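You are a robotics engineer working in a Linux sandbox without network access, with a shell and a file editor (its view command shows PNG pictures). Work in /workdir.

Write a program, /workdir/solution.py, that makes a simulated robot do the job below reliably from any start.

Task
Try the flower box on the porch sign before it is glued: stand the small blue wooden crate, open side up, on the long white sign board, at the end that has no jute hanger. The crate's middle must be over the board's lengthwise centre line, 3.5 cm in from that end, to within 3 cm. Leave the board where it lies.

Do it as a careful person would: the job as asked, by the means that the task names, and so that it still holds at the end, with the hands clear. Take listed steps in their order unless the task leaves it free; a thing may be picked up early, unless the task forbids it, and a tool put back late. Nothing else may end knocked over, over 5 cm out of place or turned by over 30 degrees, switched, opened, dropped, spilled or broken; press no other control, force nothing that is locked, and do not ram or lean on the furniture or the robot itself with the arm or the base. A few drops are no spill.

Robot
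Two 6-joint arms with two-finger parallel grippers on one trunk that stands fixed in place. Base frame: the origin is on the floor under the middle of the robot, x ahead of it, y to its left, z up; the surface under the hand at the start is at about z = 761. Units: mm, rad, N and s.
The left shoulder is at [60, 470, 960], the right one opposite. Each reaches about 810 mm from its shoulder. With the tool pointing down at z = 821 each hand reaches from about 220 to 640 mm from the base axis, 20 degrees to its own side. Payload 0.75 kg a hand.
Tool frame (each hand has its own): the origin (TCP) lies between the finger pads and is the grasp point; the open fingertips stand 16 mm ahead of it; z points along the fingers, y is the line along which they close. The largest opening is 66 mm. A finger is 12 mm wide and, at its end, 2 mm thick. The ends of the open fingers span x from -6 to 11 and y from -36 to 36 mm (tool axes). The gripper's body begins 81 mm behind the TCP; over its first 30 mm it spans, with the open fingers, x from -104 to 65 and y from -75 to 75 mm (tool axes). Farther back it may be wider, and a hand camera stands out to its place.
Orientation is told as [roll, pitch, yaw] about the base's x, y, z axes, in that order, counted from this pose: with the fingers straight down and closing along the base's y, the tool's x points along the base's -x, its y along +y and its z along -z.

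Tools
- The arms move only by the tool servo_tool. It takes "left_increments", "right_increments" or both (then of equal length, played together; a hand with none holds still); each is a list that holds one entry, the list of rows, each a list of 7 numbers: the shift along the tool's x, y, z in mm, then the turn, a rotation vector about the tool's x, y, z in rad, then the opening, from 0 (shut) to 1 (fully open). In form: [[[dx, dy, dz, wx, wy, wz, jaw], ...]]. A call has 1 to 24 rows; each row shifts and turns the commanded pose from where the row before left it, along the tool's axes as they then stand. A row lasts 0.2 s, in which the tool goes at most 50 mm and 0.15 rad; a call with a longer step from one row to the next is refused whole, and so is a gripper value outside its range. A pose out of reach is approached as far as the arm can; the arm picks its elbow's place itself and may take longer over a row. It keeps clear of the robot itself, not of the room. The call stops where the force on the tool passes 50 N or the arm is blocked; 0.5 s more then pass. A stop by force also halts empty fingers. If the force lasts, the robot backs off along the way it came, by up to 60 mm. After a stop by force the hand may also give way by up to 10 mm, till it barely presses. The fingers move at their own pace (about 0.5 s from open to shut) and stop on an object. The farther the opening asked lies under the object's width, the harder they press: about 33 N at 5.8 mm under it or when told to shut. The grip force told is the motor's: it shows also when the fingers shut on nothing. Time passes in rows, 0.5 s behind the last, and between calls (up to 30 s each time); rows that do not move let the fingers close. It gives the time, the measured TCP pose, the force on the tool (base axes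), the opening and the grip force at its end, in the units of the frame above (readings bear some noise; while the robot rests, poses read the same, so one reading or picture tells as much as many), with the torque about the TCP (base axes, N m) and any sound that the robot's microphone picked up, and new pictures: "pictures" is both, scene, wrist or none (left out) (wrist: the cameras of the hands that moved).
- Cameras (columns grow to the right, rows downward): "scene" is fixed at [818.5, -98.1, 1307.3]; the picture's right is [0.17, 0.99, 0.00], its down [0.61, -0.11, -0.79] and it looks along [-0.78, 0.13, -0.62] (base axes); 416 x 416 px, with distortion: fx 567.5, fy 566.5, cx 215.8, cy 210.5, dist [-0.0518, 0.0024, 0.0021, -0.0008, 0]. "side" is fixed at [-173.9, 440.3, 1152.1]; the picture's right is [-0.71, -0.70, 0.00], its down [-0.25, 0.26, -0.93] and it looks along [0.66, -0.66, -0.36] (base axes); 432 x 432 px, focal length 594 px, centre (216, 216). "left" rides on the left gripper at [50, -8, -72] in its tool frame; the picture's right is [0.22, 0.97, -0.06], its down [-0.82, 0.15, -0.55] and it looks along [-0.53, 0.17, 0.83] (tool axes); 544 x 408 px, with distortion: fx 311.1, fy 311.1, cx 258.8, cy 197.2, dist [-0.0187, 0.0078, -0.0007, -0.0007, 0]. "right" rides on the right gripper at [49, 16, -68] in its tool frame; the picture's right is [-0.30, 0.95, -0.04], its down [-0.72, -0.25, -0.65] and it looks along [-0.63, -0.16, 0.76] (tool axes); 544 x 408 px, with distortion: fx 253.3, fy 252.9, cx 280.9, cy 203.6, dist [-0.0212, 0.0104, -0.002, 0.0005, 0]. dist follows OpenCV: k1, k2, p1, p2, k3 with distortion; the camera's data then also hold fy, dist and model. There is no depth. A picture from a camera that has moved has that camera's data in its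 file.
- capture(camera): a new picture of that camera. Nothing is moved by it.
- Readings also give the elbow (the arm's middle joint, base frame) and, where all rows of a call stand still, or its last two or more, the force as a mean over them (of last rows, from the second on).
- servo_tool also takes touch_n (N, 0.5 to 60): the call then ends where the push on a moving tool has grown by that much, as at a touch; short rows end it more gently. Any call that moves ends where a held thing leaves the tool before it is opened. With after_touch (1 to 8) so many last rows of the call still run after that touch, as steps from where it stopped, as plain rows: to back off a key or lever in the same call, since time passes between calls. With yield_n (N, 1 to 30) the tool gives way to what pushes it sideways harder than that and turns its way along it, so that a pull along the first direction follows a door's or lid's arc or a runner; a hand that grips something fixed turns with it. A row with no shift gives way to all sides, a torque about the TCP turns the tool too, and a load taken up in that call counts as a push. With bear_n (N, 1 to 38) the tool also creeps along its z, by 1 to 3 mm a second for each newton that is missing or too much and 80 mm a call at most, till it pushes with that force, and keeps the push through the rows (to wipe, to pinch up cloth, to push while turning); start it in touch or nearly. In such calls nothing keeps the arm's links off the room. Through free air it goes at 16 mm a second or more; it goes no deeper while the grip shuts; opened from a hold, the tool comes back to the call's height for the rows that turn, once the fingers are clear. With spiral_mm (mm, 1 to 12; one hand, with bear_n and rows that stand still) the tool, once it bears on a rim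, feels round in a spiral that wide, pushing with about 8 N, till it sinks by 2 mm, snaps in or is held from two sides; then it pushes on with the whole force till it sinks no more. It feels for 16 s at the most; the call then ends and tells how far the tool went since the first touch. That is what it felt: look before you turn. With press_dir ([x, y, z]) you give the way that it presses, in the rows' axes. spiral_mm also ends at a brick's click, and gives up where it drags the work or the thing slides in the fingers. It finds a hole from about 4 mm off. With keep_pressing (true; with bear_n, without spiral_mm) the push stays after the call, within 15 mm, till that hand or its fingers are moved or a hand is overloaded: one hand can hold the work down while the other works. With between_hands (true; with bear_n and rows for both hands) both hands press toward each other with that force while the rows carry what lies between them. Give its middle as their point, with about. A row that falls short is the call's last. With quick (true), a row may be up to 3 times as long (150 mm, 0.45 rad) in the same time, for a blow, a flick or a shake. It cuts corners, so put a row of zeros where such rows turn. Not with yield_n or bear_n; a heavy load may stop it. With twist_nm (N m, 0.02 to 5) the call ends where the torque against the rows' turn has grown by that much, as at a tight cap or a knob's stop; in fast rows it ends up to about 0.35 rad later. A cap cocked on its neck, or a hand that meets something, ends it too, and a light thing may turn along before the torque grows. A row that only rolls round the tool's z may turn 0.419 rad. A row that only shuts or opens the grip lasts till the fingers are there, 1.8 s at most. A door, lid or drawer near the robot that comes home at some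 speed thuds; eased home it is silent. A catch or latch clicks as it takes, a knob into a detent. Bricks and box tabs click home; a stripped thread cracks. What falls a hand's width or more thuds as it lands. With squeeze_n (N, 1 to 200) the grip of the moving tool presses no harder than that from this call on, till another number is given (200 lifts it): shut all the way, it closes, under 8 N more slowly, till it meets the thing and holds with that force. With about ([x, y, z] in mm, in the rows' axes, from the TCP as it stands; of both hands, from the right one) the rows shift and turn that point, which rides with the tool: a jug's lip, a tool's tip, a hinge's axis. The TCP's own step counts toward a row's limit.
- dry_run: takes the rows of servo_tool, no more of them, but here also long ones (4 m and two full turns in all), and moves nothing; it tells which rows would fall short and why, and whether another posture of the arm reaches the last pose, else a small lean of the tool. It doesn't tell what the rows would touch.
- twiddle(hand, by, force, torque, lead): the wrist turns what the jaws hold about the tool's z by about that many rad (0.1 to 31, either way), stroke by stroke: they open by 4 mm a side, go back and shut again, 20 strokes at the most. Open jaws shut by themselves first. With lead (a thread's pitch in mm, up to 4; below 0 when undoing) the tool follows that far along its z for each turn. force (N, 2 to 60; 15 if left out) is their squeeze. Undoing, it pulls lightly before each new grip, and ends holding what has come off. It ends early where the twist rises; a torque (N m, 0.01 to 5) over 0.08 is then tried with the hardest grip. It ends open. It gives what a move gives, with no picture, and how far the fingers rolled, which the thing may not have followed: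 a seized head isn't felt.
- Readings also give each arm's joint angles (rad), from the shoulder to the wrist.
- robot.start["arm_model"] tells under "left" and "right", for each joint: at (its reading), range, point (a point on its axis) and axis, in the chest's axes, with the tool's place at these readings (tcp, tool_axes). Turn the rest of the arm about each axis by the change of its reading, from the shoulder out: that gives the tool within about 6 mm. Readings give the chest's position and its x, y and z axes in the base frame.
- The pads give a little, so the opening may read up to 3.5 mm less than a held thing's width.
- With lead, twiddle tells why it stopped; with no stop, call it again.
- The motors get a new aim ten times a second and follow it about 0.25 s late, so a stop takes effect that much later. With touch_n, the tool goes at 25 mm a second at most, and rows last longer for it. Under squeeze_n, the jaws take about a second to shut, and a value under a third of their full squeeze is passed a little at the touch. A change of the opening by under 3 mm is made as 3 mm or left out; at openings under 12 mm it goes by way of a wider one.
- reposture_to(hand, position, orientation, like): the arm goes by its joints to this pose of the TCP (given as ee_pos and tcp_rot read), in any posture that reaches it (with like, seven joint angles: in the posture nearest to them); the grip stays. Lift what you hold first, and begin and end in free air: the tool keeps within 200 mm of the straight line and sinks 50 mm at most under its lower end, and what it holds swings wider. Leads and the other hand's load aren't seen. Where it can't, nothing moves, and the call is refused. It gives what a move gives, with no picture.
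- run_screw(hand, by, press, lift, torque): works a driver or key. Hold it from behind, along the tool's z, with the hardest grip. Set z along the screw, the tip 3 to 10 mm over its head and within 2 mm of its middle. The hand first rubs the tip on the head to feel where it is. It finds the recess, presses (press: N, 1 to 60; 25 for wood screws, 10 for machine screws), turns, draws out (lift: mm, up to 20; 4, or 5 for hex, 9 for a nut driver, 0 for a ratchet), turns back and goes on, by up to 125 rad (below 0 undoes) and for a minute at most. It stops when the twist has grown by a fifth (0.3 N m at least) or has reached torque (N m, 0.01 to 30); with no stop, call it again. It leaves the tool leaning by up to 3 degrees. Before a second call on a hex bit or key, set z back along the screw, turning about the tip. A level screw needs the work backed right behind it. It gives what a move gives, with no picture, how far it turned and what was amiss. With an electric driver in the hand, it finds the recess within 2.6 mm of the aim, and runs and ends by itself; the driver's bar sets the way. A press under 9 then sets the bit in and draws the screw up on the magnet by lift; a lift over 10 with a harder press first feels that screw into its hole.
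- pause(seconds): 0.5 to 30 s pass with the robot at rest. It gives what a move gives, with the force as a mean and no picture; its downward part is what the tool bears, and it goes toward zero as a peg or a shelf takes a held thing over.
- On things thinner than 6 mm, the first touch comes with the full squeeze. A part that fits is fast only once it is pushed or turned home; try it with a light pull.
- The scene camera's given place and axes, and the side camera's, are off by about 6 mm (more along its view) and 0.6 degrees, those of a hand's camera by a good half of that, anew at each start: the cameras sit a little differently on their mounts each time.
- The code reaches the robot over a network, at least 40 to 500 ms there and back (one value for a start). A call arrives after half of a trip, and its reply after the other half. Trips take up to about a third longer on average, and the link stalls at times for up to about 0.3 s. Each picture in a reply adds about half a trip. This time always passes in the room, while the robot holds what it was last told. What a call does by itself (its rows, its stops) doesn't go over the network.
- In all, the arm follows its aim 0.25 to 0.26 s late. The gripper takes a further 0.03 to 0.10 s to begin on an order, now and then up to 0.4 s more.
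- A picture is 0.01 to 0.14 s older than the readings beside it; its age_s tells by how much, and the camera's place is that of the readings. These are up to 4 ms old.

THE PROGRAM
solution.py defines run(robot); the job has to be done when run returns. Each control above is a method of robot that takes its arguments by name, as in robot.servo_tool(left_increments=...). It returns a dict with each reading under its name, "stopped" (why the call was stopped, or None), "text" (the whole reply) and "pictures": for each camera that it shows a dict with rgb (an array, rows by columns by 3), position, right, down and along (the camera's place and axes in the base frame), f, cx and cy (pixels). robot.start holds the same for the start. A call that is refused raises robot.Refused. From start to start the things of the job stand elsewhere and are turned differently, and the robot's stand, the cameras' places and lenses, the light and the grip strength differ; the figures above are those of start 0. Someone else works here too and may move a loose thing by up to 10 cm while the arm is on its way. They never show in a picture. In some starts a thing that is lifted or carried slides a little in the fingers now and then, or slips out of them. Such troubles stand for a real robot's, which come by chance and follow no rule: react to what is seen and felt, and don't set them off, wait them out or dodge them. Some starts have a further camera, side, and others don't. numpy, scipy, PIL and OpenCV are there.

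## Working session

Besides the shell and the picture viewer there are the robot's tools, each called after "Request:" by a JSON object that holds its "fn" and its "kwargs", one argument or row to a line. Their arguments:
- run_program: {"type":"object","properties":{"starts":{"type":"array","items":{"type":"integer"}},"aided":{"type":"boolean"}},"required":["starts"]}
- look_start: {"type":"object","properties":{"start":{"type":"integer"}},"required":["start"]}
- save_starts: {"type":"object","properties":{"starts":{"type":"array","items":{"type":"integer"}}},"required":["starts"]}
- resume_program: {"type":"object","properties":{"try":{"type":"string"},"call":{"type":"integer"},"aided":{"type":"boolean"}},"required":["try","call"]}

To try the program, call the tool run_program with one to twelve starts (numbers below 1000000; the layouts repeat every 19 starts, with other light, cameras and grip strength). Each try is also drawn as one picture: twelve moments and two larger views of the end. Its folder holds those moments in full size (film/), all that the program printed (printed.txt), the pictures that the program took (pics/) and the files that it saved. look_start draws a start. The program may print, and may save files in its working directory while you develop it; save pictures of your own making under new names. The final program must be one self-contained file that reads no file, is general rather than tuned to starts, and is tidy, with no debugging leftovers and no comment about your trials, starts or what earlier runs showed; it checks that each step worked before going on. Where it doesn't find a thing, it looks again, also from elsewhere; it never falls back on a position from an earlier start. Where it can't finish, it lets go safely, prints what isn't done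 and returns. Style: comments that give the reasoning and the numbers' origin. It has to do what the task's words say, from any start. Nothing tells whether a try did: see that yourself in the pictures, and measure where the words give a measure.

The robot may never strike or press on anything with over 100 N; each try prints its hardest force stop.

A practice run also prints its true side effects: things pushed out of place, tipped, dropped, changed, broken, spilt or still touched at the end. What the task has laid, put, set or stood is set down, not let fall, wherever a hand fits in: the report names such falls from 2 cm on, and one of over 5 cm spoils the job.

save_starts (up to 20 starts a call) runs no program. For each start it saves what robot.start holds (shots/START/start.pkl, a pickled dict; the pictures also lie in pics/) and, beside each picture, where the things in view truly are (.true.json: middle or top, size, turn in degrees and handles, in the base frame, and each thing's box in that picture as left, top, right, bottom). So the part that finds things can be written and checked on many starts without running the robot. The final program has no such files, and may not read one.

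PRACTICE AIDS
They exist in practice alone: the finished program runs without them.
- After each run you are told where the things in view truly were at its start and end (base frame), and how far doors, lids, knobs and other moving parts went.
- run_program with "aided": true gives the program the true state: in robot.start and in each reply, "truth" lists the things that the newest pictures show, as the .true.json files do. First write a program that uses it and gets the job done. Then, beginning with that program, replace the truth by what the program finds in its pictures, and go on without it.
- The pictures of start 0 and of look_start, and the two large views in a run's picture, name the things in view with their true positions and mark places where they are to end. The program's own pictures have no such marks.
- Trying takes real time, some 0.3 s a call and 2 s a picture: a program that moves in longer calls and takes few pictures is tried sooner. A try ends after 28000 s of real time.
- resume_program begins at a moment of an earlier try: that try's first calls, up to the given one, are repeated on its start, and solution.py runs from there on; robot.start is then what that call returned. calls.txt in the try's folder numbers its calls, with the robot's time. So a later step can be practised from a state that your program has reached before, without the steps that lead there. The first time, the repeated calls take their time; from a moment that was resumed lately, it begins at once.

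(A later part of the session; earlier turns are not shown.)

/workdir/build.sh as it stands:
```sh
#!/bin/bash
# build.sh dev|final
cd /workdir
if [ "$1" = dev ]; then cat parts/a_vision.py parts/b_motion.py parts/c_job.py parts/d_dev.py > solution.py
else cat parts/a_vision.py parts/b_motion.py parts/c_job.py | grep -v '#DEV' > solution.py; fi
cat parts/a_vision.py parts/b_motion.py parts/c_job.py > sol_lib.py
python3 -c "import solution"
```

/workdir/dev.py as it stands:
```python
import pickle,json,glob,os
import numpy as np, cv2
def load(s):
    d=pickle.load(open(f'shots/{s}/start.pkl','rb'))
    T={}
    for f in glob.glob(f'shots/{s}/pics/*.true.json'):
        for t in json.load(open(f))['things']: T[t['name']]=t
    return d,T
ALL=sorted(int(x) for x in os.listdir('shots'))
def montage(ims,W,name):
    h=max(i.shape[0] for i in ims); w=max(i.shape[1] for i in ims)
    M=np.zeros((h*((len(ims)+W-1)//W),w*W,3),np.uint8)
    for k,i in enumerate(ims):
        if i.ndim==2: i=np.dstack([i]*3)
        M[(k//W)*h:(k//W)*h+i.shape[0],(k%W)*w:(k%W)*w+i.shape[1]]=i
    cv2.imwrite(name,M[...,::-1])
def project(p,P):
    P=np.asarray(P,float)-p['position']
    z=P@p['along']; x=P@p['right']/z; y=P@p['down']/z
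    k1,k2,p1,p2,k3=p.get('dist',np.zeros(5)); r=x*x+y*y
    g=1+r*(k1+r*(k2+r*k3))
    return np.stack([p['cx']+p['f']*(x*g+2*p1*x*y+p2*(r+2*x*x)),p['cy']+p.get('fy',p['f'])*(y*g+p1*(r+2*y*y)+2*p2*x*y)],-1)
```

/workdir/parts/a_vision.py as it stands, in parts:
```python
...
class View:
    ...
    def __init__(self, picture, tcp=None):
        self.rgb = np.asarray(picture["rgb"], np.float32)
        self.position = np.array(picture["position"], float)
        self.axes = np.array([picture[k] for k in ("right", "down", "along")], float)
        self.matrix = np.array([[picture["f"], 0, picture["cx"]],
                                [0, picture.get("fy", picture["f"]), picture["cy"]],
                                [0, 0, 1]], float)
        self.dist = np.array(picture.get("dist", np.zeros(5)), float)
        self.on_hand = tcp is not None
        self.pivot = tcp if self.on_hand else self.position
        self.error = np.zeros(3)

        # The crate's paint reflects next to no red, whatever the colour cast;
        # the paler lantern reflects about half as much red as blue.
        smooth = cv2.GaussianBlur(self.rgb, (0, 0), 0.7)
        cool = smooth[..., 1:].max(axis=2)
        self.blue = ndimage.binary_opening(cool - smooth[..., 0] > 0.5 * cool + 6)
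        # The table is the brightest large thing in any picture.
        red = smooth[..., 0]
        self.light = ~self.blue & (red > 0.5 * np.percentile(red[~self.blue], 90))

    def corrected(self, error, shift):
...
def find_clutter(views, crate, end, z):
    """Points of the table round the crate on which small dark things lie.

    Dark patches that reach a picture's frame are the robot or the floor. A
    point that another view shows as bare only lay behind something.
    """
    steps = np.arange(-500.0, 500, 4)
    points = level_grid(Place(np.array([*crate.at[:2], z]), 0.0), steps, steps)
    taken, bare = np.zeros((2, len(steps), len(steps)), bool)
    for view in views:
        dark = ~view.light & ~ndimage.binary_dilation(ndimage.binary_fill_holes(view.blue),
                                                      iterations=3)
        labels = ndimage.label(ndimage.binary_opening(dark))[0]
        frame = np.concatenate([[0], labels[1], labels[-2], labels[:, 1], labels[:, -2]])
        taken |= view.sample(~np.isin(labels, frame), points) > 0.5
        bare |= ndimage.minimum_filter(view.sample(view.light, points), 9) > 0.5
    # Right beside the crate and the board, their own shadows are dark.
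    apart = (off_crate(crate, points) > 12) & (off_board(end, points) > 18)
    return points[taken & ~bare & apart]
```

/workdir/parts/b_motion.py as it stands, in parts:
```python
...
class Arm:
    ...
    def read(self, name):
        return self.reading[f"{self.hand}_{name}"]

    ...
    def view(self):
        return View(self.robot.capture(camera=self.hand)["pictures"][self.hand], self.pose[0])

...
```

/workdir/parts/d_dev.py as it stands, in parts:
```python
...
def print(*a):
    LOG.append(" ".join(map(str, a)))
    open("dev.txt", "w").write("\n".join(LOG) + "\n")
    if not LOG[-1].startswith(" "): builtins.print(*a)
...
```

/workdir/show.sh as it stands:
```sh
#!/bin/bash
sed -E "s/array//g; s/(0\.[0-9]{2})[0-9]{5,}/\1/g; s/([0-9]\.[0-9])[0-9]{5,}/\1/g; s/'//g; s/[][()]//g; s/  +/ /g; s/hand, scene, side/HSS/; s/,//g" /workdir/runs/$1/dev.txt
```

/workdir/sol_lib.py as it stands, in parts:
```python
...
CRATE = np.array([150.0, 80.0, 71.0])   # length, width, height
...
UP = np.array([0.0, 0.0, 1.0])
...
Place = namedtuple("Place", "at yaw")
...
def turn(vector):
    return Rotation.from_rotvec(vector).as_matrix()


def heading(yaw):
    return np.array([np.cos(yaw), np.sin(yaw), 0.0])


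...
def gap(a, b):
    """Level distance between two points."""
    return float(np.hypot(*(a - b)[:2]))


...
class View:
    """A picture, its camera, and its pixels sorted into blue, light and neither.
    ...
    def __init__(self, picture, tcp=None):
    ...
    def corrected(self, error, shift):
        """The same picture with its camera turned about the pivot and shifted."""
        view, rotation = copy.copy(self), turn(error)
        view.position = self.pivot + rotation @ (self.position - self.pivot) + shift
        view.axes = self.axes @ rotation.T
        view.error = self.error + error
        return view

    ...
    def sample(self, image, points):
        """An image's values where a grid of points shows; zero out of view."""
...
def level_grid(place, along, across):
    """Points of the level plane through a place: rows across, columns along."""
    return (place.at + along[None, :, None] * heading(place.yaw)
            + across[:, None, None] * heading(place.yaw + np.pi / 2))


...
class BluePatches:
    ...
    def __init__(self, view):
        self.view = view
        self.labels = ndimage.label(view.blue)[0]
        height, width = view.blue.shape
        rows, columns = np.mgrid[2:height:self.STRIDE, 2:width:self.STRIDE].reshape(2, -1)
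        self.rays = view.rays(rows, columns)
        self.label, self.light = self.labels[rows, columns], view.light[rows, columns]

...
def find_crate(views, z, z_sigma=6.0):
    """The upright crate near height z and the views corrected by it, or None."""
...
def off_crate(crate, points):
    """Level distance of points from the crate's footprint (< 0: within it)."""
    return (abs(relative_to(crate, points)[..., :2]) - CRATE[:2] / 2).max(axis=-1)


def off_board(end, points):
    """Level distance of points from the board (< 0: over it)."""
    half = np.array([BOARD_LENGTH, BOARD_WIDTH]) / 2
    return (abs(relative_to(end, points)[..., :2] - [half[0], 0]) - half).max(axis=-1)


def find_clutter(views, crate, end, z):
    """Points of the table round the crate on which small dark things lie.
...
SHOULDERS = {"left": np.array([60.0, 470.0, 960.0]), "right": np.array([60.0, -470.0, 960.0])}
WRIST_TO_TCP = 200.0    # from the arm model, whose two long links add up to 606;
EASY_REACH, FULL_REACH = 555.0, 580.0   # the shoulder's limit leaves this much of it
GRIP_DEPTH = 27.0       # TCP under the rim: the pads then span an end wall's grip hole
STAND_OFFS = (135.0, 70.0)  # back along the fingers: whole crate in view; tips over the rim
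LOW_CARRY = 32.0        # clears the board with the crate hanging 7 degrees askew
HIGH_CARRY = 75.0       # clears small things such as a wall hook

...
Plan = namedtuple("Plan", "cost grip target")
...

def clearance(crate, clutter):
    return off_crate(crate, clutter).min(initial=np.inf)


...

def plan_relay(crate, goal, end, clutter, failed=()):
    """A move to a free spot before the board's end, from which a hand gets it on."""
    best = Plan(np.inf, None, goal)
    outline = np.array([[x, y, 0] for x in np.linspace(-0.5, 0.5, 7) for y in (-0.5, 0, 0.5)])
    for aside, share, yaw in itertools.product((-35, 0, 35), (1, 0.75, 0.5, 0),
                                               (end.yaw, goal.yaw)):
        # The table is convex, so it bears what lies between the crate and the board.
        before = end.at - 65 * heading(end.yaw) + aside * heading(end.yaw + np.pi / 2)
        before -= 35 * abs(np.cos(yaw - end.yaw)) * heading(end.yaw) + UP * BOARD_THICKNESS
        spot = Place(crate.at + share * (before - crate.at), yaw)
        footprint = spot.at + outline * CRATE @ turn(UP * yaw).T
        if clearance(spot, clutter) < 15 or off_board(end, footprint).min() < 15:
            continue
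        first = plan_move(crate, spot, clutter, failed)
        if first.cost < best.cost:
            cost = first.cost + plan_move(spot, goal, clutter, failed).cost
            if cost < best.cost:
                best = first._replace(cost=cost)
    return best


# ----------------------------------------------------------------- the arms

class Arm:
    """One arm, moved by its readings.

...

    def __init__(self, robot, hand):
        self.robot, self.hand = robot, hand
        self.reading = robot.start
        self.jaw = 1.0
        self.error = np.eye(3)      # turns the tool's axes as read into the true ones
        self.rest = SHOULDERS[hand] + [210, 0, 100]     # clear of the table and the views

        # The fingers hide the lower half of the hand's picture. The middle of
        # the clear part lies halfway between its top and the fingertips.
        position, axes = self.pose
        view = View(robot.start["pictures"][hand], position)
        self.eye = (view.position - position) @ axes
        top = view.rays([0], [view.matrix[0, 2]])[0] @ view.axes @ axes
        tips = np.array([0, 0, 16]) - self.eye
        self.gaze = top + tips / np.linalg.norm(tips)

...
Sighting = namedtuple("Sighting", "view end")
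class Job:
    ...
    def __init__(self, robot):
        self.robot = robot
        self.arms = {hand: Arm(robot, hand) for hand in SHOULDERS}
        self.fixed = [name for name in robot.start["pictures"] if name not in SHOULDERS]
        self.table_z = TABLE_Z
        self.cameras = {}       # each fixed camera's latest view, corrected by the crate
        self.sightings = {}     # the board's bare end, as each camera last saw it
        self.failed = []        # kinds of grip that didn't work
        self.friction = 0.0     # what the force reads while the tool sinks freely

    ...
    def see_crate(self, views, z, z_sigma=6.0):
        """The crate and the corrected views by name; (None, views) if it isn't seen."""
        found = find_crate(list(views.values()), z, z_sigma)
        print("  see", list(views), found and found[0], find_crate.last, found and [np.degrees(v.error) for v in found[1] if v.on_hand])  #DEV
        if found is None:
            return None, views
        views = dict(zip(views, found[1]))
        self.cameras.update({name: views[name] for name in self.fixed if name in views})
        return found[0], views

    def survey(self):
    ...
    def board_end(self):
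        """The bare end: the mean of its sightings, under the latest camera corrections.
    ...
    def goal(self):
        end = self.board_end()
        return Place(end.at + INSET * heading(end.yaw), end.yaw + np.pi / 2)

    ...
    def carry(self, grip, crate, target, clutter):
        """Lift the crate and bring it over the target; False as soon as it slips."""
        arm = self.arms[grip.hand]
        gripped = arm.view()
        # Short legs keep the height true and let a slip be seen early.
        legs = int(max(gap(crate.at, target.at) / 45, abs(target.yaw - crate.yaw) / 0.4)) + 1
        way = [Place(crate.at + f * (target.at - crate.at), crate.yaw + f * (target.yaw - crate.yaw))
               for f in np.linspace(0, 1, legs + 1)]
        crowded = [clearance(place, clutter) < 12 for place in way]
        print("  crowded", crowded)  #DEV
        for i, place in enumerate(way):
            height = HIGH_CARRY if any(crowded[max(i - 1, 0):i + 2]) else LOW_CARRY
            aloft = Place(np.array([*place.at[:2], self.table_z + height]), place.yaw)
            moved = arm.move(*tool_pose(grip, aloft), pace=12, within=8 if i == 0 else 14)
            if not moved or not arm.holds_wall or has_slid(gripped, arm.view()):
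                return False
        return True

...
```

View /workdir/v.png

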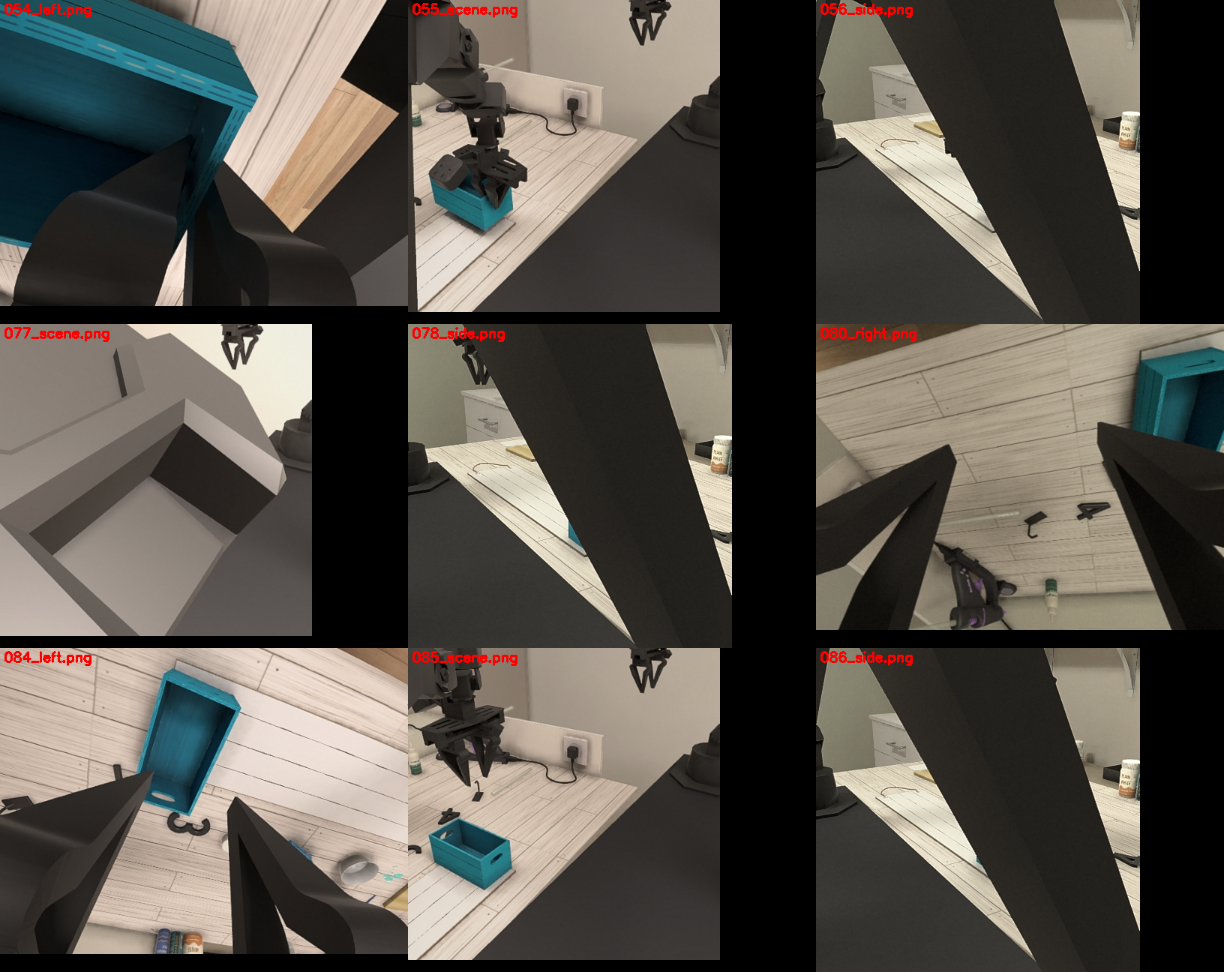

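```bash
cd /workdir && python3 - <<'EOF'
from dev import *
for s in ALL:
    d,T=load(s)
    print(s, *[f"{n[:2]}{np.rint(d['pictures'][n]['position']).astype(int).tolist()}".replace(' ','') for n in ('scene','side')], end=' | ')
EOF
./show.sh 007_start17 | sed 's/ dtype=float32//g' | head -24; grep -n "None" runs/007_*/dev.txt | cut -c1-110
```

```text
0 sc[818,-98,1307] si[-174,440,1152] | 1 sc[-176,-497,1276] si[762,-579,1197] | 2 sc[748,-91,1399] si[180,670,1034] | 3 sc[780,-213,1335] si[574,623,1090] | 4 sc[932,-4,1312] si[378,-665,1079] | 5 sc[684,-358,1816] si[882,-229,1158] | 6 sc[786,-164,1368] si[989,-732,1195] | 7 sc[670,-474,1345] si[712,546,1119] | 8 sc[722,146,1438] si[-54,468,1183] | 9 sc[-374,-690,1481] si[946,-803,1090] | 10 sc[736,-218,1466] si[788,-944,1223] | 11 sc[826,-590,1679] si[962,-148,1078] | 12 sc[821,-80,1351] si[555,716,1148] | 13 sc[799,80,1436] si[898,-879,1197] | 14 sc[-320,-381,1324] si[951,-159,1088] | 15 sc[16,360,1462] si[931,-6,1146] | 16 sc[765,29,1365] si[178,775,1066] | 17 sc[-113,500,1273] si[-91,-572,1161] | 18 sc[777,297,1387] si[819,-377,1070] | 19 sc[833,-70,1305] si[-166,521,1034] | 20 sc[757,255,1350] si[222,-796,1071] | 21 sc[-52,-330,1467] si[886,54,1172] | 22 sc[-75,364,1414] si[963,-54,1126] | 23 sc[912,169,1304] si[928,-383,1055] | 24 sc[668,493,1446] si[234,863,1124] | 25 sc[889,53,1245] si[-186,467,1132] | 26 sc[842,-248,1331] si[867,359,1186] | 27 sc[844,-186,1416] si[-65,484,1162] | 28 sc[-121,-426,1370] si[763,-445,1036] | 29 sc[844,375,1745] si[1021,746,1077] | 30 sc[838,-356,1335] si[-45,494,1174] | 31 sc[868,196,1366] si[295,813,1189] | 32 sc[950,-42,1273] si[511,-707,1074] | 33 sc[-231,-489,1385] si[908,148,1049] | 34 sc[55,366,1461] si[886,322,1023] | 35 sc[-130,294,1478] si[861,169,1170] | 36 sc[36,-341,1496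] si[808,425,1029] | 37 sc[900,220,1246] si[1140,-391,1316] | 38 sc[20,392,1399] si[936,-63,1054] | 1001 sc[812,-515,1262] si[958,250,1135] | 1002 sc[-491,-629,1525] si[882,-426,1015] | 1003 sc[723,56,1450] si[124,987,1195] | 1004 sc[-1,-348,1442] si[836,339,1076] | 1005 sc[-191,-500,1750] si[915,-132,1126] | 1006 sc[260,615,1483] si[977,4,1208] | 1007 sc[-49,387,1374] si[917,-89,1125] | 1008 sc[730,-543,1292] si[872,306,1089] | 1009 sc[-46,366,1418] si[931,-238,1146] | 1010 sc[96,-306,1473] si[969,90,1150] | 1011 sc[839,-15,1421] si[-343,655,1336] | 1012 sc[895,46,1355] si[365,-870,1353] | 1013 sc[-285,636,1518] si[701,-512,1163] | 1014 sc[922,240,1758] si[925,-284,1154] | 1015 sc[795,-74,1425] si[950,-762,1333] | 1016 sc[19,401,1476] si[860,-310,1033] | 1017 sc[760,114,1456] si[834,-470,1152] | 1018 sc[-83,-401,1464] si[909,21,1198] | 1019 sc[802,-262,1250] si[915,814,1322] | 1020 sc[896,-6,1343] si[-174,-475,1052] |  1 3s park l 272 470 1058 Fz 3.4 w 66.0 TRUE 289 -78 764 @-87 t0
 2 6s park r 272 -470 1059 Fz 2.4 w 66.0 TRUE 289 -78 764 @-87 t0
 see scene side None 0.33 None
 5 11s look_at r 277 -66 1021 Fz -7.1 w 66.0 TRUE 289 -78 764 @-87 t0
 see hand <291 -80 761 @93.7> 1.0 -0.8 0.  -0. 
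 7 13s look_at r 275 -69 982 Fz 6.0 w 66.0 TRUE 289 -78 764 @-87 t0
 see scene side hand None 0.59 None
 see scene side hand None 0.66 None
 11 18s look_at r 278 -64 1022 Fz -6.0 w 66.0 TRUE 289 -78 764 @-87 t0
 board hand 1.9 <377 71 766 @92.5> 128.1 2.5 0. 
 13 23s park r 273 -469 1057 Fz 3.3 w 66.0 TRUE 289 -78 764 @-87 t0
 14 26s look_at l 350 95 960 Fz -3.5 w 66.0 TRUE 289 -78 764 @-87 t0
 board hand 2.5 <388 69 766 @89.0> 57.8 2.7 -1.3
 16 31s look_at l 340 635 952 Fz -3.1 w 66.0 TRUE 289 -78 764 @-87 t0
 board hand 2.5 <355 679 766 @-91.0> 57.2 1.5 -2.4
 jute 0 530
 rim 2.1
 plan True 1.8 left 0 0. 3.7 85.3 <389 104 766 @179.0> 245
 18 38s take_hold l 292 48 939 Fz -3.0 w 55.9 TRUE 289 -78 764 @-87 t0
 19 40s take_hold l 288 -3 938 Fz -3.8 w 55.9 TRUE 289 -78 764 @-87 t0
 see HSS <297 -81 761 @92.7> 0.98 -2.1 0.9 1.7
 23 44s take_hold l 295 -7 878 Fz 4.5 w 55.9 TRUE 289 -78 764 @-87 t0
 see HSS <292 -79 764 @92.7> 0.99 -0.8 2.4 2.7
 27 49s take_hold l 293 -6 810 Fz 5.1 w 55.9 TRUE 289 -78 764 @-87 t0
runs/007_start17/dev.txt:3:  see ['scene', 'side'] None 0.33035714285714285 None
runs/007_start17/dev.txt:7:  see ['scene', 'side', 'hand'] None 0.5986490289895863 None
runs/007_start17/dev.txt:8:  see ['scene', 'side', 'hand'] None 0.6620912145293285 None
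runs/007_start17/dev.txt:58:  see ['scene', 'side'] None None None
runs/007_start17/dev.txt:63:  see ['scene', 'side', 'hand'] None 0.5047030258513395 None
runs/007_start17/dev.txt:71:  rim [2.4240954, None, 1.9036152]
```

```bash
cd /workdir && cat runs/007_start12/pics/005_scene.json | head -c 900; echo; ls runs/007_start12/pics | head -16 | tr '\n' ' '; head -c 700 runs/007_start12/pics/008_*.json; head -12 runs/007_start12/calls.txt
```

```text
000_left.json 000_left.png 000_right.json 000_right.png 000_scene.json 000_scene.png 000_side.json 000_side.png 004_scene.json 004_scene.png 005_side.json 005_side.png 007_right.json 007_right.png 011_left.json 011_left.png 1 2.2 s servo_tool
2 5.4 s servo_tool
3 5.8 s capture
4 6.5 s capture
5 10.2 s servo_tool
6 10.6 s capture
7 15.9 s servo_tool
8 18.9 s servo_tool
9 19.4 s capture
10 24.2 s servo_tool
11 24.6 s capture
12 26.6 s servo_toolcat: runs/007_start12/pics/005_scene.json: No such file or directory
head: cannot open 'runs/007_start12/pics/008_*.json' for reading: No such file or directory
```

```bash
cd /workdir && cat runs/007_start12/pics/007_right.json | tr -d ' \n' | head -c 600; echo; cat runs/007_start12/pics/004_scene.json | tr -d ' \n' | head -c 600
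```

```text
{"position":[229.4,-2.8,1039.7],"right":[0.2182,0.9759,0.0108],"down":[0.6557,-0.1548,0.739],"along":[0.7228,-0.1542,-0.6736],"f":296.8,"cx":278.2,"cy":208.9,"fy":297.5,"dist":[-0.0019,-0.0155,0.0009,0.0002,0],"model":"radial","age_s":0.042}
{"position":[820.8,-80.5,1350.7],"right":[0.3386,0.9409,0.0],"down":[0.6234,-0.2244,-0.749],"along":[-0.7047,0.2536,-0.6626],"f":511.4,"cx":212.1,"cy":205.2,"fy":512.4,"dist":[-0.0005,-0.0013,-0.0014,-0.0,0],"model":"radial","age_s":0.067}
```

```bash
cd /workdir && cat >> dev.py <<'EOF'
def pic(path):
    p=json.load(open(path[:-4]+'.json')); p={k:(np.array(v) if isinstance(v,list) else v) for k,v in p.items()}
    p['rgb']=cv2.imread(path)[...,::-1].copy(); return p
def run_pics(run):
    return [f for f in sorted(glob.glob(f'runs/{run}/pics/*.png')) if '/000_' not in f]
def tcp_of(run,path):
    """TCP at which a hand picture was taken, from the camera's mount."""
    s=int(run.split('start')[1]); d,_=load(s); hand=path[:-4].split('_')[-1]
    p0=d['pictures'][hand]; p=pic(path)
    A=lambda q:np.array([q[k] for k in('right','down','along')])
    return p['position']+((np.array(d[hand+'_ee_pos'])-p0['position'])@A(p0).T)@A(p)
EOF
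cat > t6.py <<'EOF'
from dev import *
from sol_lib import *
import sys
ims=[]
for s in map(int,sys.argv[1:]):
    run=f'007_start{s}'; fs=run_pics(run)[:3]; d,T=load(s)
    views=[View(pic(fs[0])),View(pic(fs[1])),View(pic(fs[2]),tcp_of(run,fs[2]))]
    crate,views=find_crate(views,761)
    g=np.array(T['sign board foot end']['top']); u=np.array(T['sign board']['centre'])-g; yaw=np.arctan2(u[1],u[0]); end=Place(g-38*heading(yaw),yaw)
    cl=find_clutter(views,crate,end,crate.at[2])
    st=np.arange(-280.,280,2); P=level_grid(Place(crate.at,0),st,st)
    for v in views:
        im=np.ascontiguousarray(v.sample(v.rgb,P).astype(np.uint8))
        for q in cl:
            c=((q-crate.at)[:2]+280)/2
            if 0<=c.min() and c.max()<280: im[int(c[1]),int(c[0])]=(255,0,0)
        ims.append(im)
montage(ims,3,'v.png')
EOF
python3 t6.py 12 18 16 7
```

```text
(no output)
```

View /workdir/v.png

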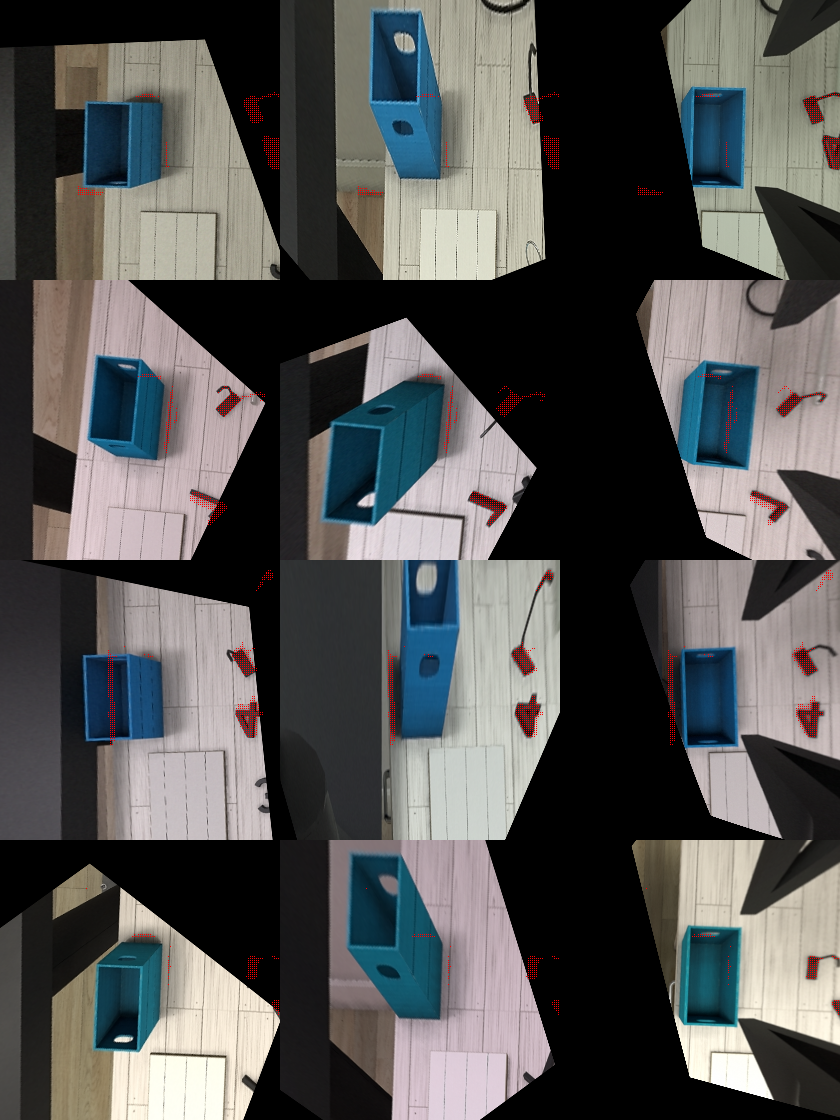

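```bash
cd /workdir && cat > ed.py <<'EOF'
def sub(path, a, b):
    s=open(path).read(); assert s.count(a)==1,(path,a,s.count(a)); open(path,'w').write(s.replace(a,b))
A='parts/a_vision.py'; B='parts/b_motion.py'; C='parts/c_job.py'
EOF
cp -r parts parts_007 && python3 - <<'EOF'
from ed import *
sub(A,'''        red = smooth[..., 0]
        self.light = ~self.blue & (red > 0.5 * np.percentile(red[~self.blue], 90))
''','''        self.shade = smooth[..., 0] / np.percentile(smooth[..., 0][~self.blue], 90)
        self.light = ~self.blue & (self.shade > 0.5)
''')
sub(A,'''    """Points of the table round the crate on which small dark things lie.

    Dark patches that reach a picture's frame are the robot or the floor. A
    point that another view shows as bare only lay behind something.
    """''','''    """Points of the table round the crate on which small black things lie.

    Dark patches that reach a picture's frame are the robot or the floor, and
    those that keep a third of the table's brightness are shadows. A point
    that another view shows as bare only lay behind something.
    """''')
sub(A,'''view.sample(~np.isin(labels, frame), points) > 0.5''','''view.sample(~np.isin(labels, frame) & (view.shade < 0.3), points) > 0.5''')
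EOF
./build.sh dev; python3 t6.py 12 18 16 7 14 11; python3 -c "
import cv2,numpy as np; i=cv2.imread('v.png'); h=i.shape[0]//2; cv2.imwrite('v.png',np.hstack([i[:h],i[h:]]))"
```

```text
(no output)
```

View /workdir/v.png

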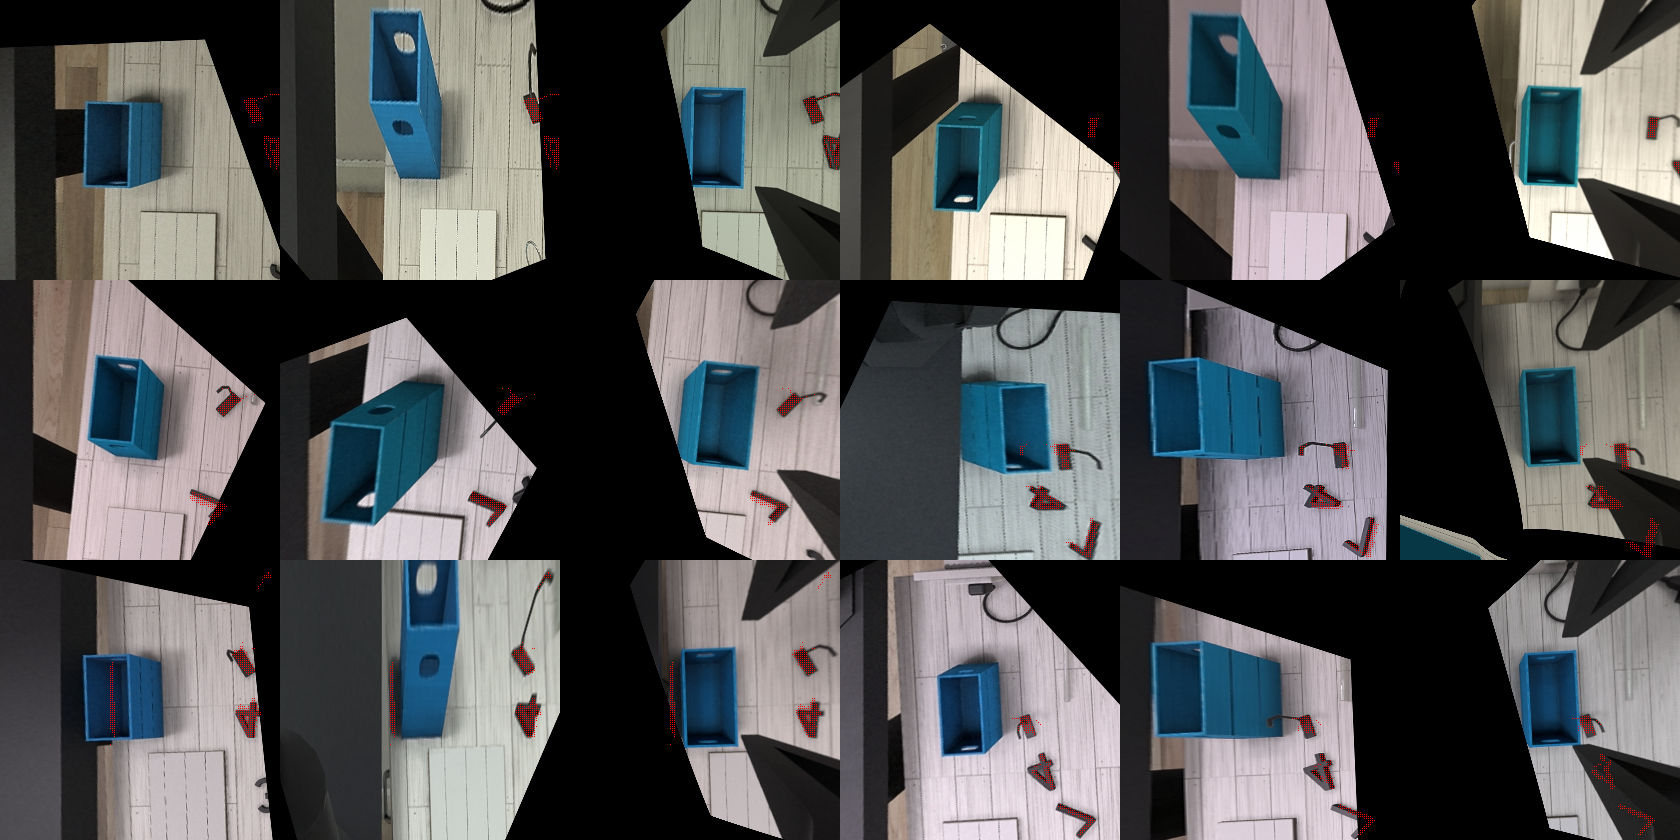

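```bash
cd /workdir && python3 - <<'EOF'
from ed import *
# rest place
sub(B,'''WRIST_TO_TCP = 200.0    # from the arm model, whose two long links add up to 606;
EASY_REACH, FULL_REACH = 555.0, 580.0   # the shoulder's limit leaves this much of it
''','''LINK, WRIST_TO_TCP = 303.0, 200.0       # from the arm model: upper arm or forearm; hand
EASY_REACH, FULL_REACH = 555.0, 580.0   # shoulder to wrist, short of a straight arm
''')
sub(B,'''def plan_relay(crate, goal, end, clutter, failed=()):
    """A move to a free spot before the board's end, from which a hand gets it on."""
    best = Plan(np.inf, None, goal)
    outline = np.array([[x, y, 0] for x in np.linspace(-0.5, 0.5, 7) for y in (-0.5, 0, 0.5)])
''','''def plan_relay(crate, goal, end, clutter, failed=()):
    """A move to a free spot before the board's end, from which a hand gets it on."""
    best = Plan(np.inf, None, goal)
''')
sub(B,'''        footprint = spot.at + outline * CRATE @ turn(UP * yaw).T
        if clearance(spot, clutter) < 15 or off_board(end, footprint).min() < 15:
''','''        if is_crowded(spot, clutter) or off_board(end, footprint(spot)).min() < 15:
''')
sub(B,'''def clearance(crate, clutter):
    return off_crate(crate, clutter).min(initial=np.inf)
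''','''def footprint(crate):
    shares = [[x, y, 0] for x in np.linspace(-0.5, 0.5, 7) for y in (-0.5, 0, 0.5)]
    return crate.at + shares * CRATE @ turn(UP * crate.yaw).T


def is_crowded(crate, clutter):
    """Whether something lies nearer to the crate than the arm can be trusted."""
    return bool((off_crate(crate, clutter) < 12).any())
''')
sub(B,'''

# ----------------------------------------------------------------- the arms
''','''

def plan_stops(crate, target, end, clutter):
    """Places on the straight way to the target at which the hold is checked.

    The crate turns evenly, late or early, whichever meets the least clutter.
    Had it slipped to the table, it would shove the board for the rest of a
    leg, so the legs are short where it comes to the board's edge.
    """
    shares = np.linspace(0, 1, 101)
    ways = [[Place(crate.at + f * (target.at - crate.at), crate.yaw + g * (target.yaw - crate.yaw))
             for f, g in zip(shares, np.clip(turning, 0, 1))]
            for turning in (shares, 3 * shares - 2, 3 * shares)]
    way = min(ways, key=lambda places: sum(is_crowded(place, clutter) for place in places))
    stops = way[:1]
    for place in way[1:-1]:
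        last = footprint(stops[-1])
        room = off_board(end, last).min()
        leg = 60 if room < -8 else np.clip(room + 10, 15, 60)
        if np.linalg.norm(footprint(place) - last, axis=1).max() > leg:
            stops.append(place)
    return stops + [target]


def rest_place(hand, cameras):
    """A place high ahead of the shoulder, with the arm out of the fixed cameras' sight."""
    shoulder = SHOULDERS[hand]

    def room(position):
        wrist = position + WRIST_TO_TCP * UP
        span = wrist - shoulder
        elbow = wrist - span / 2 + np.cross(span, [0, 1, 0]) * np.sqrt(LINK**2 / (span @ span) - 0.25)
        arm = np.vstack([np.linspace(elbow, wrist, 7), np.linspace(wrist, position, 5)])
        off_axis = [np.cross(arm - camera["position"], camera["along"]) for camera in cameras]
        return np.linalg.norm(off_axis, axis=2).min(initial=200)    # more gains nothing

    return max((shoulder + [ahead, 0, 100] for ahead in (210, 270, 330, 390)), key=room)


# ----------------------------------------------------------------- the arms
''')
sub(B,'''    def __init__(self, robot, hand):
        self.robot, self.hand = robot, hand
''','''    def __init__(self, robot, hand, rest):
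        self.robot, self.hand, self.rest = robot, hand, rest
''')
sub(B,'''        self.rest = SHOULDERS[hand] + [210, 0, 100]     # clear of the table and the views
''','')
sub(B,'HIGH_CARRY = 75.0       # clears small things such as a wall hook','HIGH_CARRY = 70.0       # clears small things such as a 50 mm wall hook')
sub(C,'''        self.arms = {hand: Arm(robot, hand) for hand in SHOULDERS}
        self.fixed = [name for name in robot.start["pictures"] if name not in SHOULDERS]
''','''        self.fixed = [name for name in robot.start["pictures"] if name not in SHOULDERS]
        cameras = [robot.start["pictures"][name] for name in self.fixed]
        self.arms = {hand: Arm(robot, hand, rest_place(hand, cameras)) for hand in SHOULDERS}
''')
sub(C,'''        found = find_crate(list(views.values()), z, z_sigma)
''','''        # A camera that shows no blue at all is blocked, and can't contradict the others.
        open_views = {name: view for name, view in views.items() if view.blue.sum() > 400}
        found = find_crate(open_views.values(), z, z_sigma)
''')
sub(C,'''        views = dict(zip(views, found[1]))
        self.cameras.update({name: views[name] for name in self.fixed if name in views})
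        return found[0], views
''','''        corrected = dict(zip(open_views, found[1]))
        self.cameras.update({name: corrected[name] for name in self.fixed if name in corrected})
        return found[0], {**views, **corrected}
''')
sub(C,'''        # Short legs keep the height true and let a slip be seen early.
        legs = int(max(gap(crate.at, target.at) / 45, abs(target.yaw - crate.yaw) / 0.4)) + 1
        way = [Place(crate.at + f * (target.at - crate.at), crate.yaw + f * (target.yaw - crate.yaw))
               for f in np.linspace(0, 1, legs + 1)]
        crowded = [clearance(place, clutter) < 12 for place in way]
        print("  crowded", crowded)  #DEV
        for i, place in enumerate(way):
''','''        stops = plan_stops(crate, target, self.board_end(), clutter)
        crowded = [is_crowded(place, clutter) for place in stops]
        print("  crowded", "".join(".T"[c] for c in crowded))  #DEV
        for i, place in enumerate(stops):
''')
EOF
./build.sh dev; python3 - <<'EOF'
from dev import *
from sol_lib import *
for s in ALL:
    d,T=load(s); cams=[d['pictures'][n] for n in('scene','side')]
    r=[int(rest_place(h,cams)[0]-60) for h in SHOULDERS]
    if r!=[210,210]: print(s,r,end='; ')
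EOF
```

```text
0 [270, 210]; 1 [210, 330]; 2 [330, 210]; 8 [390, 210]; 9 [210, 330]; 16 [330, 210]; 17 [390, 390]; 20 [210, 390]; 22 [330, 210]; 24 [330, 210]; 25 [270, 210]; 27 [390, 210]; 28 [210, 390]; 30 [390, 210]; 31 [390, 210]; 33 [210, 390]; 38 [390, 210]; 1002 [210, 330]; 1003 [390, 210]; 1006 [390, 210]; 1007 [390, 210]; 1009 [330, 210]; 1011 [390, 210]; 1012 [210, 330]; 1013 [390, 210]; 1016 [390, 210]; 1018 [210, 390]; 
```

```bash
cd /workdir && cat > t7.py <<'EOF'
"""line-up accuracy offline: estimated shift vs true shift"""
from dev import *
import sol_lib as S
from sol_lib import *
import sys,io,contextlib
def unflat(o):
    v=View.__new__(View); v.__dict__.update(o); v.rgb=v.rgb.astype(np.float32); return v
for f in sorted(glob.glob(f'runs/{sys.argv[1]}_*/lineup_*.pkl')):
    D=pickle.load(open(f,'rb')); views={n:unflat(v) for n,v in D['views'].items()}
    T=D['truth']; true=(np.array(T['sign board foot end']['top'])-T['small crate']['centre'])[:2]
    out=[]
    for names in (('hand','scene','side'),('hand','scene')):
        j=Job.__new__(Job); j.fixed=[n for n in names if n!='hand']; j.cameras={}; j.table_z=D['table_z']
        j.sightings={n:Sighting(v and unflat(v),Place(*e)) for n,(v,e) in D['sightings'].items() if n in names}
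        with contextlib.redirect_stdout(io.StringIO()): c,_=j.see_crate({n:views[n] for n in names},D['z'])
        out.append(np.rint((j.goal().at-c.at)[:2]-true).astype(int).tolist())
        if len(names)==3:
            al=j.sightings; each={}
            for n in al: j.sightings={n:al[n]}; each[n]=np.rint((j.goal().at-c.at)[:2]-true).astype(int).tolist()
            dz=(c.at[2]-D['table_z'])-(T['small crate']['centre'][2]-36-(T['sign board foot end']['top'][2]-5))
    print(f.split('/')[1],*out,each,'dz',round(dz))
EOF
python3 t7.py 007
```

```text
007_start11 [-4, -7] [-5, -8] {'scene': [-2, -5], 'side': [0, -3], 'hand': [-18, -23]} dz -4
007_start12 [-3, -2] [-3, -3] {'scene': [-4, -4], 'side': [-3, -1], 'hand': [0, 3]} dz 0
007_start13 [-5, -5] [-5, -5] {'scene': [-5, -4], 'hand': [-8, -9]} dz 2
007_start14 [-2, -3] [1, -4] {'scene': [0, -4], 'side': [-7, -3], 'hand': [-2, -2]} dz 1
007_start15 [0, 0] [-4, 1] {'scene': [-5, 2], 'side': [8, -5], 'hand': [3, -1]} dz -6
007_start16 [-6, -3] [-6, -4] {'scene': [-5, -3], 'side': [-5, 0], 'hand': [-14, -7]} dz -1
007_start17 [47, 10] [47, 10] {'hand': [47, 10]} dz -7
007_start18 [-3, -2] [-5, -3] {'scene': [-2, -1], 'side': [1, -5], 'hand': [-9, -8]} dz 1
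007_start2 [-2, -3] [-2, -5] {'scene': [0, -5], 'side': [-7, 11], 'hand': [-7, -8]} dz -6
007_start6 [6, 11] [17, 16] {'side': [-5, 6], 'hand': [17, 16]} dz 3
007_start7 [-2, -4] [-2, 1] {'scene': [-1, -3], 'side': [-4, -8], 'hand': [-3, -1]} dz 1
007_start8 [-5, -11] [-6, -11] {'scene': [-5, -10], 'hand': [-7, -22]} dz 3
```

```bash
cd /workdir && for s in 6 13 8; do ./show.sh 007_start$s | sed 's/ dtype=float32//g' | grep board | head -3; done; python3 - <<'EOF'
from dev import *
from sol_lib import *
def unflat(o):
    v=View.__new__(View); v.__dict__.update(o); v.rgb=v.rgb.astype(np.float32); return v
D=pickle.load(open(glob.glob('runs/007_start17/lineup_*.pkl')[0],'rb')); views={n:unflat(v) for n,v in D['views'].items()}
print(D['truth']['small crate']['centre'],D['truth']['sign board foot end']['top'],{n:v.blue.sum() for n,v in views.items()},D['sightings']['hand'][1])
for names in (('hand','scene','side'),('hand','scene'),('scene',),('hand',)):
    r=find_crate([views[n] for n in names],D['z']); print(names,r[0],find_crate.last)
fs=run_pics('007_start6')[:2]+run_pics('007_start13')[1:2]
montage([pic(f)['rgb'] for f in fs],3,'v.png')
EOF
```

```text
 board fixed 2.1 <349 90 761 @93.5> 75.3 2.3 -1.6
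 board fixed 1.9 <349 95 761 @94.5> 29.  2.1 0. 
 board hand 2.3 <372 114 761 @90.0> 43.4 2.6 -1.7
 board fixed 2.6 <430 61 763 @95.5> 59.1 2.9 -1.6
 board fixed 1.8 
 board hand 2.5 <430 44 763 @93.0> 33.7 2.9 -1. 
 board fixed 2.4 <407 47 771 @83.5> 23.3 2.7 -1.9
 board fixed 0.0 
 board hand 1.8 <399 37 771 @88.5> 31.1 2.6 -2.1
[389.0, 96.0, 832.0] [378.0, 106.0, 769.0] {'hand': np.int64(70574), 'scene': np.int64(3240), 'side': np.int64(0)} (array([388.19615762,  68.53958088, 766.31752575]), np.float64(1.5533430342749535))
('hand', 'scene', 'side') Place(at=array([389.47338426,  97.63866139, 796.08652615]), yaw=np.float64(-0.034950090084355345)) 0.998635433249943
('hand', 'scene') Place(at=array([353.02704382,  84.00039524, 789.42499797]), yaw=np.float64(1.5312171701198147)) 0.7971988439865534
('scene',) Place(at=array([391.13189714,  95.32804993, 795.89308322]), yaw=np.float64(3.1148044833800834)) 1.0
('hand',) Place(at=array([389.36966234,  94.99695111, 795.80553231]), yaw=np.float64(3.0682489909478536)) 0.9970434387082101
```

View /workdir/v.png

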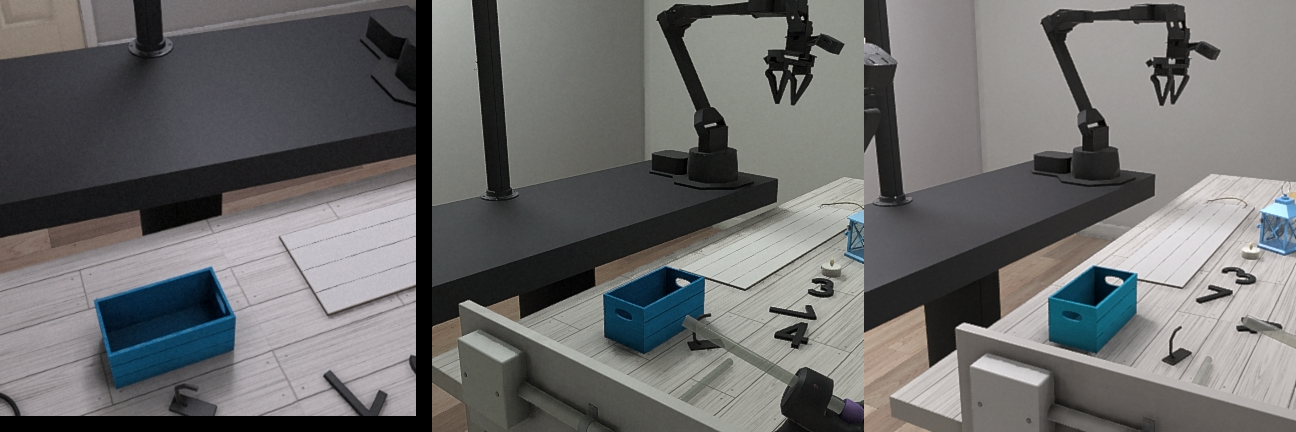

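```bash
cd /workdir && cat t3.py; python3 t3.py 0 | tail -25
```

```text
from dev import *
import sys,time; sys.path.insert(0,'parts')
from a_vision import *
np.set_printoptions(precision=1,suppress=True)
rows={}; miss={}
for s in ALL[int(sys.argv[1])::2]:
    d,T=load(s); g=np.array(T['sign board foot end']['top']); b=np.array(T['sign board']['centre'])
    u=b-g;u[2]=0;u/=np.linalg.norm(u); v=np.array([-u[1],u[0],0]); E=g-40*u; yaw=np.arctan2(u[1],u[0])
    for k in('scene','side','left','right'):
        V=View(d['pictures'][k],np.array(d[k+'_ee_pos']) if k in('left','right') else None)
        t=time.time(); l=find_centre_line(V,g[2]); t=time.time()-t
        if l is None: miss.setdefault(k+' noline',[]).append(f'{s}:{find_centre_line.last:.1f}'); continue
        if abs((l.at-E)@v)>25: print(s,k,'BADLINE',round((l.at-E)@v),round(np.degrees(wrap(l.yaw-yaw,np.pi))),round(find_centre_line.last,2))
        ends=find_ends(V,l)
        if not any(heading(e.yaw)@u>0 for e in ends): miss.setdefault(k+' noend',[]).append(s)
        for e in ends:
            near=heading(e.yaw)@u>0; R=E if near else E+610*u
            x=np.array([(e.at-R)@u,(e.at-R)@v,np.degrees(wrap(e.yaw-yaw,np.pi)),find_centre_line.last,t,*find_ends.last[id(e)],jute_area(V,e) or 0])
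            if near: rows.setdefault(k,[]).append(x)
            if np.hypot(*x[:2])>(22 if near else 45) or (x[-1]>60 and near): print(s,k,'near' if near else 'far',x)
for k,v in rows.items(): v=np.array(v); print(k,len(v),'mean',v.mean(0),'sd',v.std(0)[:3],'min',v.min(0),'max',v.max(0))
for k,v in miss.items(): print(k,*v)
6 side near [16.9 14.6  1.1  2.   1.3 53.8  2.1  0.   0. ]
1002 scene near [ 22.4 -11.2  -0.7   2.    1.4 121.    2.2  -2.5   0. ]
1016 scene near [17.1 20.3  0.7  1.   0.6 31.9  2.2 -1.3  0. ]
1020 side BADLINE -36 0 1.5
1020 side near [  2.4 -37.2   0.4   1.5   1.   92.4   0.9  -0.9   0. ]
scene 29 mean [ 3.7  3.6 -0.4  2.2  0.7 77.7  2.4 -1.6  0. ] sd [7.1 7.4 0.8] min [ -5.4 -11.2  -2.5   1.    0.4  18.3   1.8  -2.5   0. ] max [ 22.4  20.3   1.3   2.7   1.5 210.9   3.    0.    0. ]
side 27 mean [ 0.4  3.9 -0.5  2.1  0.6 74.1  2.3 -1.2  0. ] sd [6.3 9.8 0.9] min [ -9.9 -37.2  -2.2   1.3   0.3   8.5   0.9  -2.1   0. ] max [ 16.9  16.8   1.3   2.6   1.5 236.    2.8   0.    0. ]
left 11 mean [ 1.9  7.2 -0.4  2.   0.5 46.3  2.4 -1.4  0. ] sd [9.9 6.6 2.3] min [-14.6  -5.8  -3.2   1.4   0.4  26.6   2.1  -2.8   0. ] max [15.2 16.   3.5  2.3  0.7 93.9  2.9  0.   0. ]
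right 2 mean [  6.5   5.    0.7   1.9   0.5 161.    2.8  -0.8   0. ] sd [1.6 2.9 0.2] min [  4.9   2.    0.5   1.6   0.4 158.2   2.8  -1.7   0. ] max [  8.1   7.9   0.9   2.2   0.5 163.9   2.8   0.    0. ]
right noline 0:0.9 2:0.3 4:0.8 6:0.4 8:0.3 10:0.2 12:0.4 14:-0.0 16:0.3 18:0.4 20:0.2 24:0.0 26:0.2 28:0.5 30:0.4 32:0.5 34:0.8 36:0.4 38:0.8 1002:0.4 1004:0.2 1008:0.2 1010:0.3 1012:-0.1 1014:0.4 1016:0.5 1018:0.2 1020:0.2
left noend 2 4 6 12 16 18 22 30 32 34 36 1004 1010 1012 1016 1018 1020
side noend 4 20 32
left noline 28:1.0 1006:0.6
scene noline 38:0.6
```

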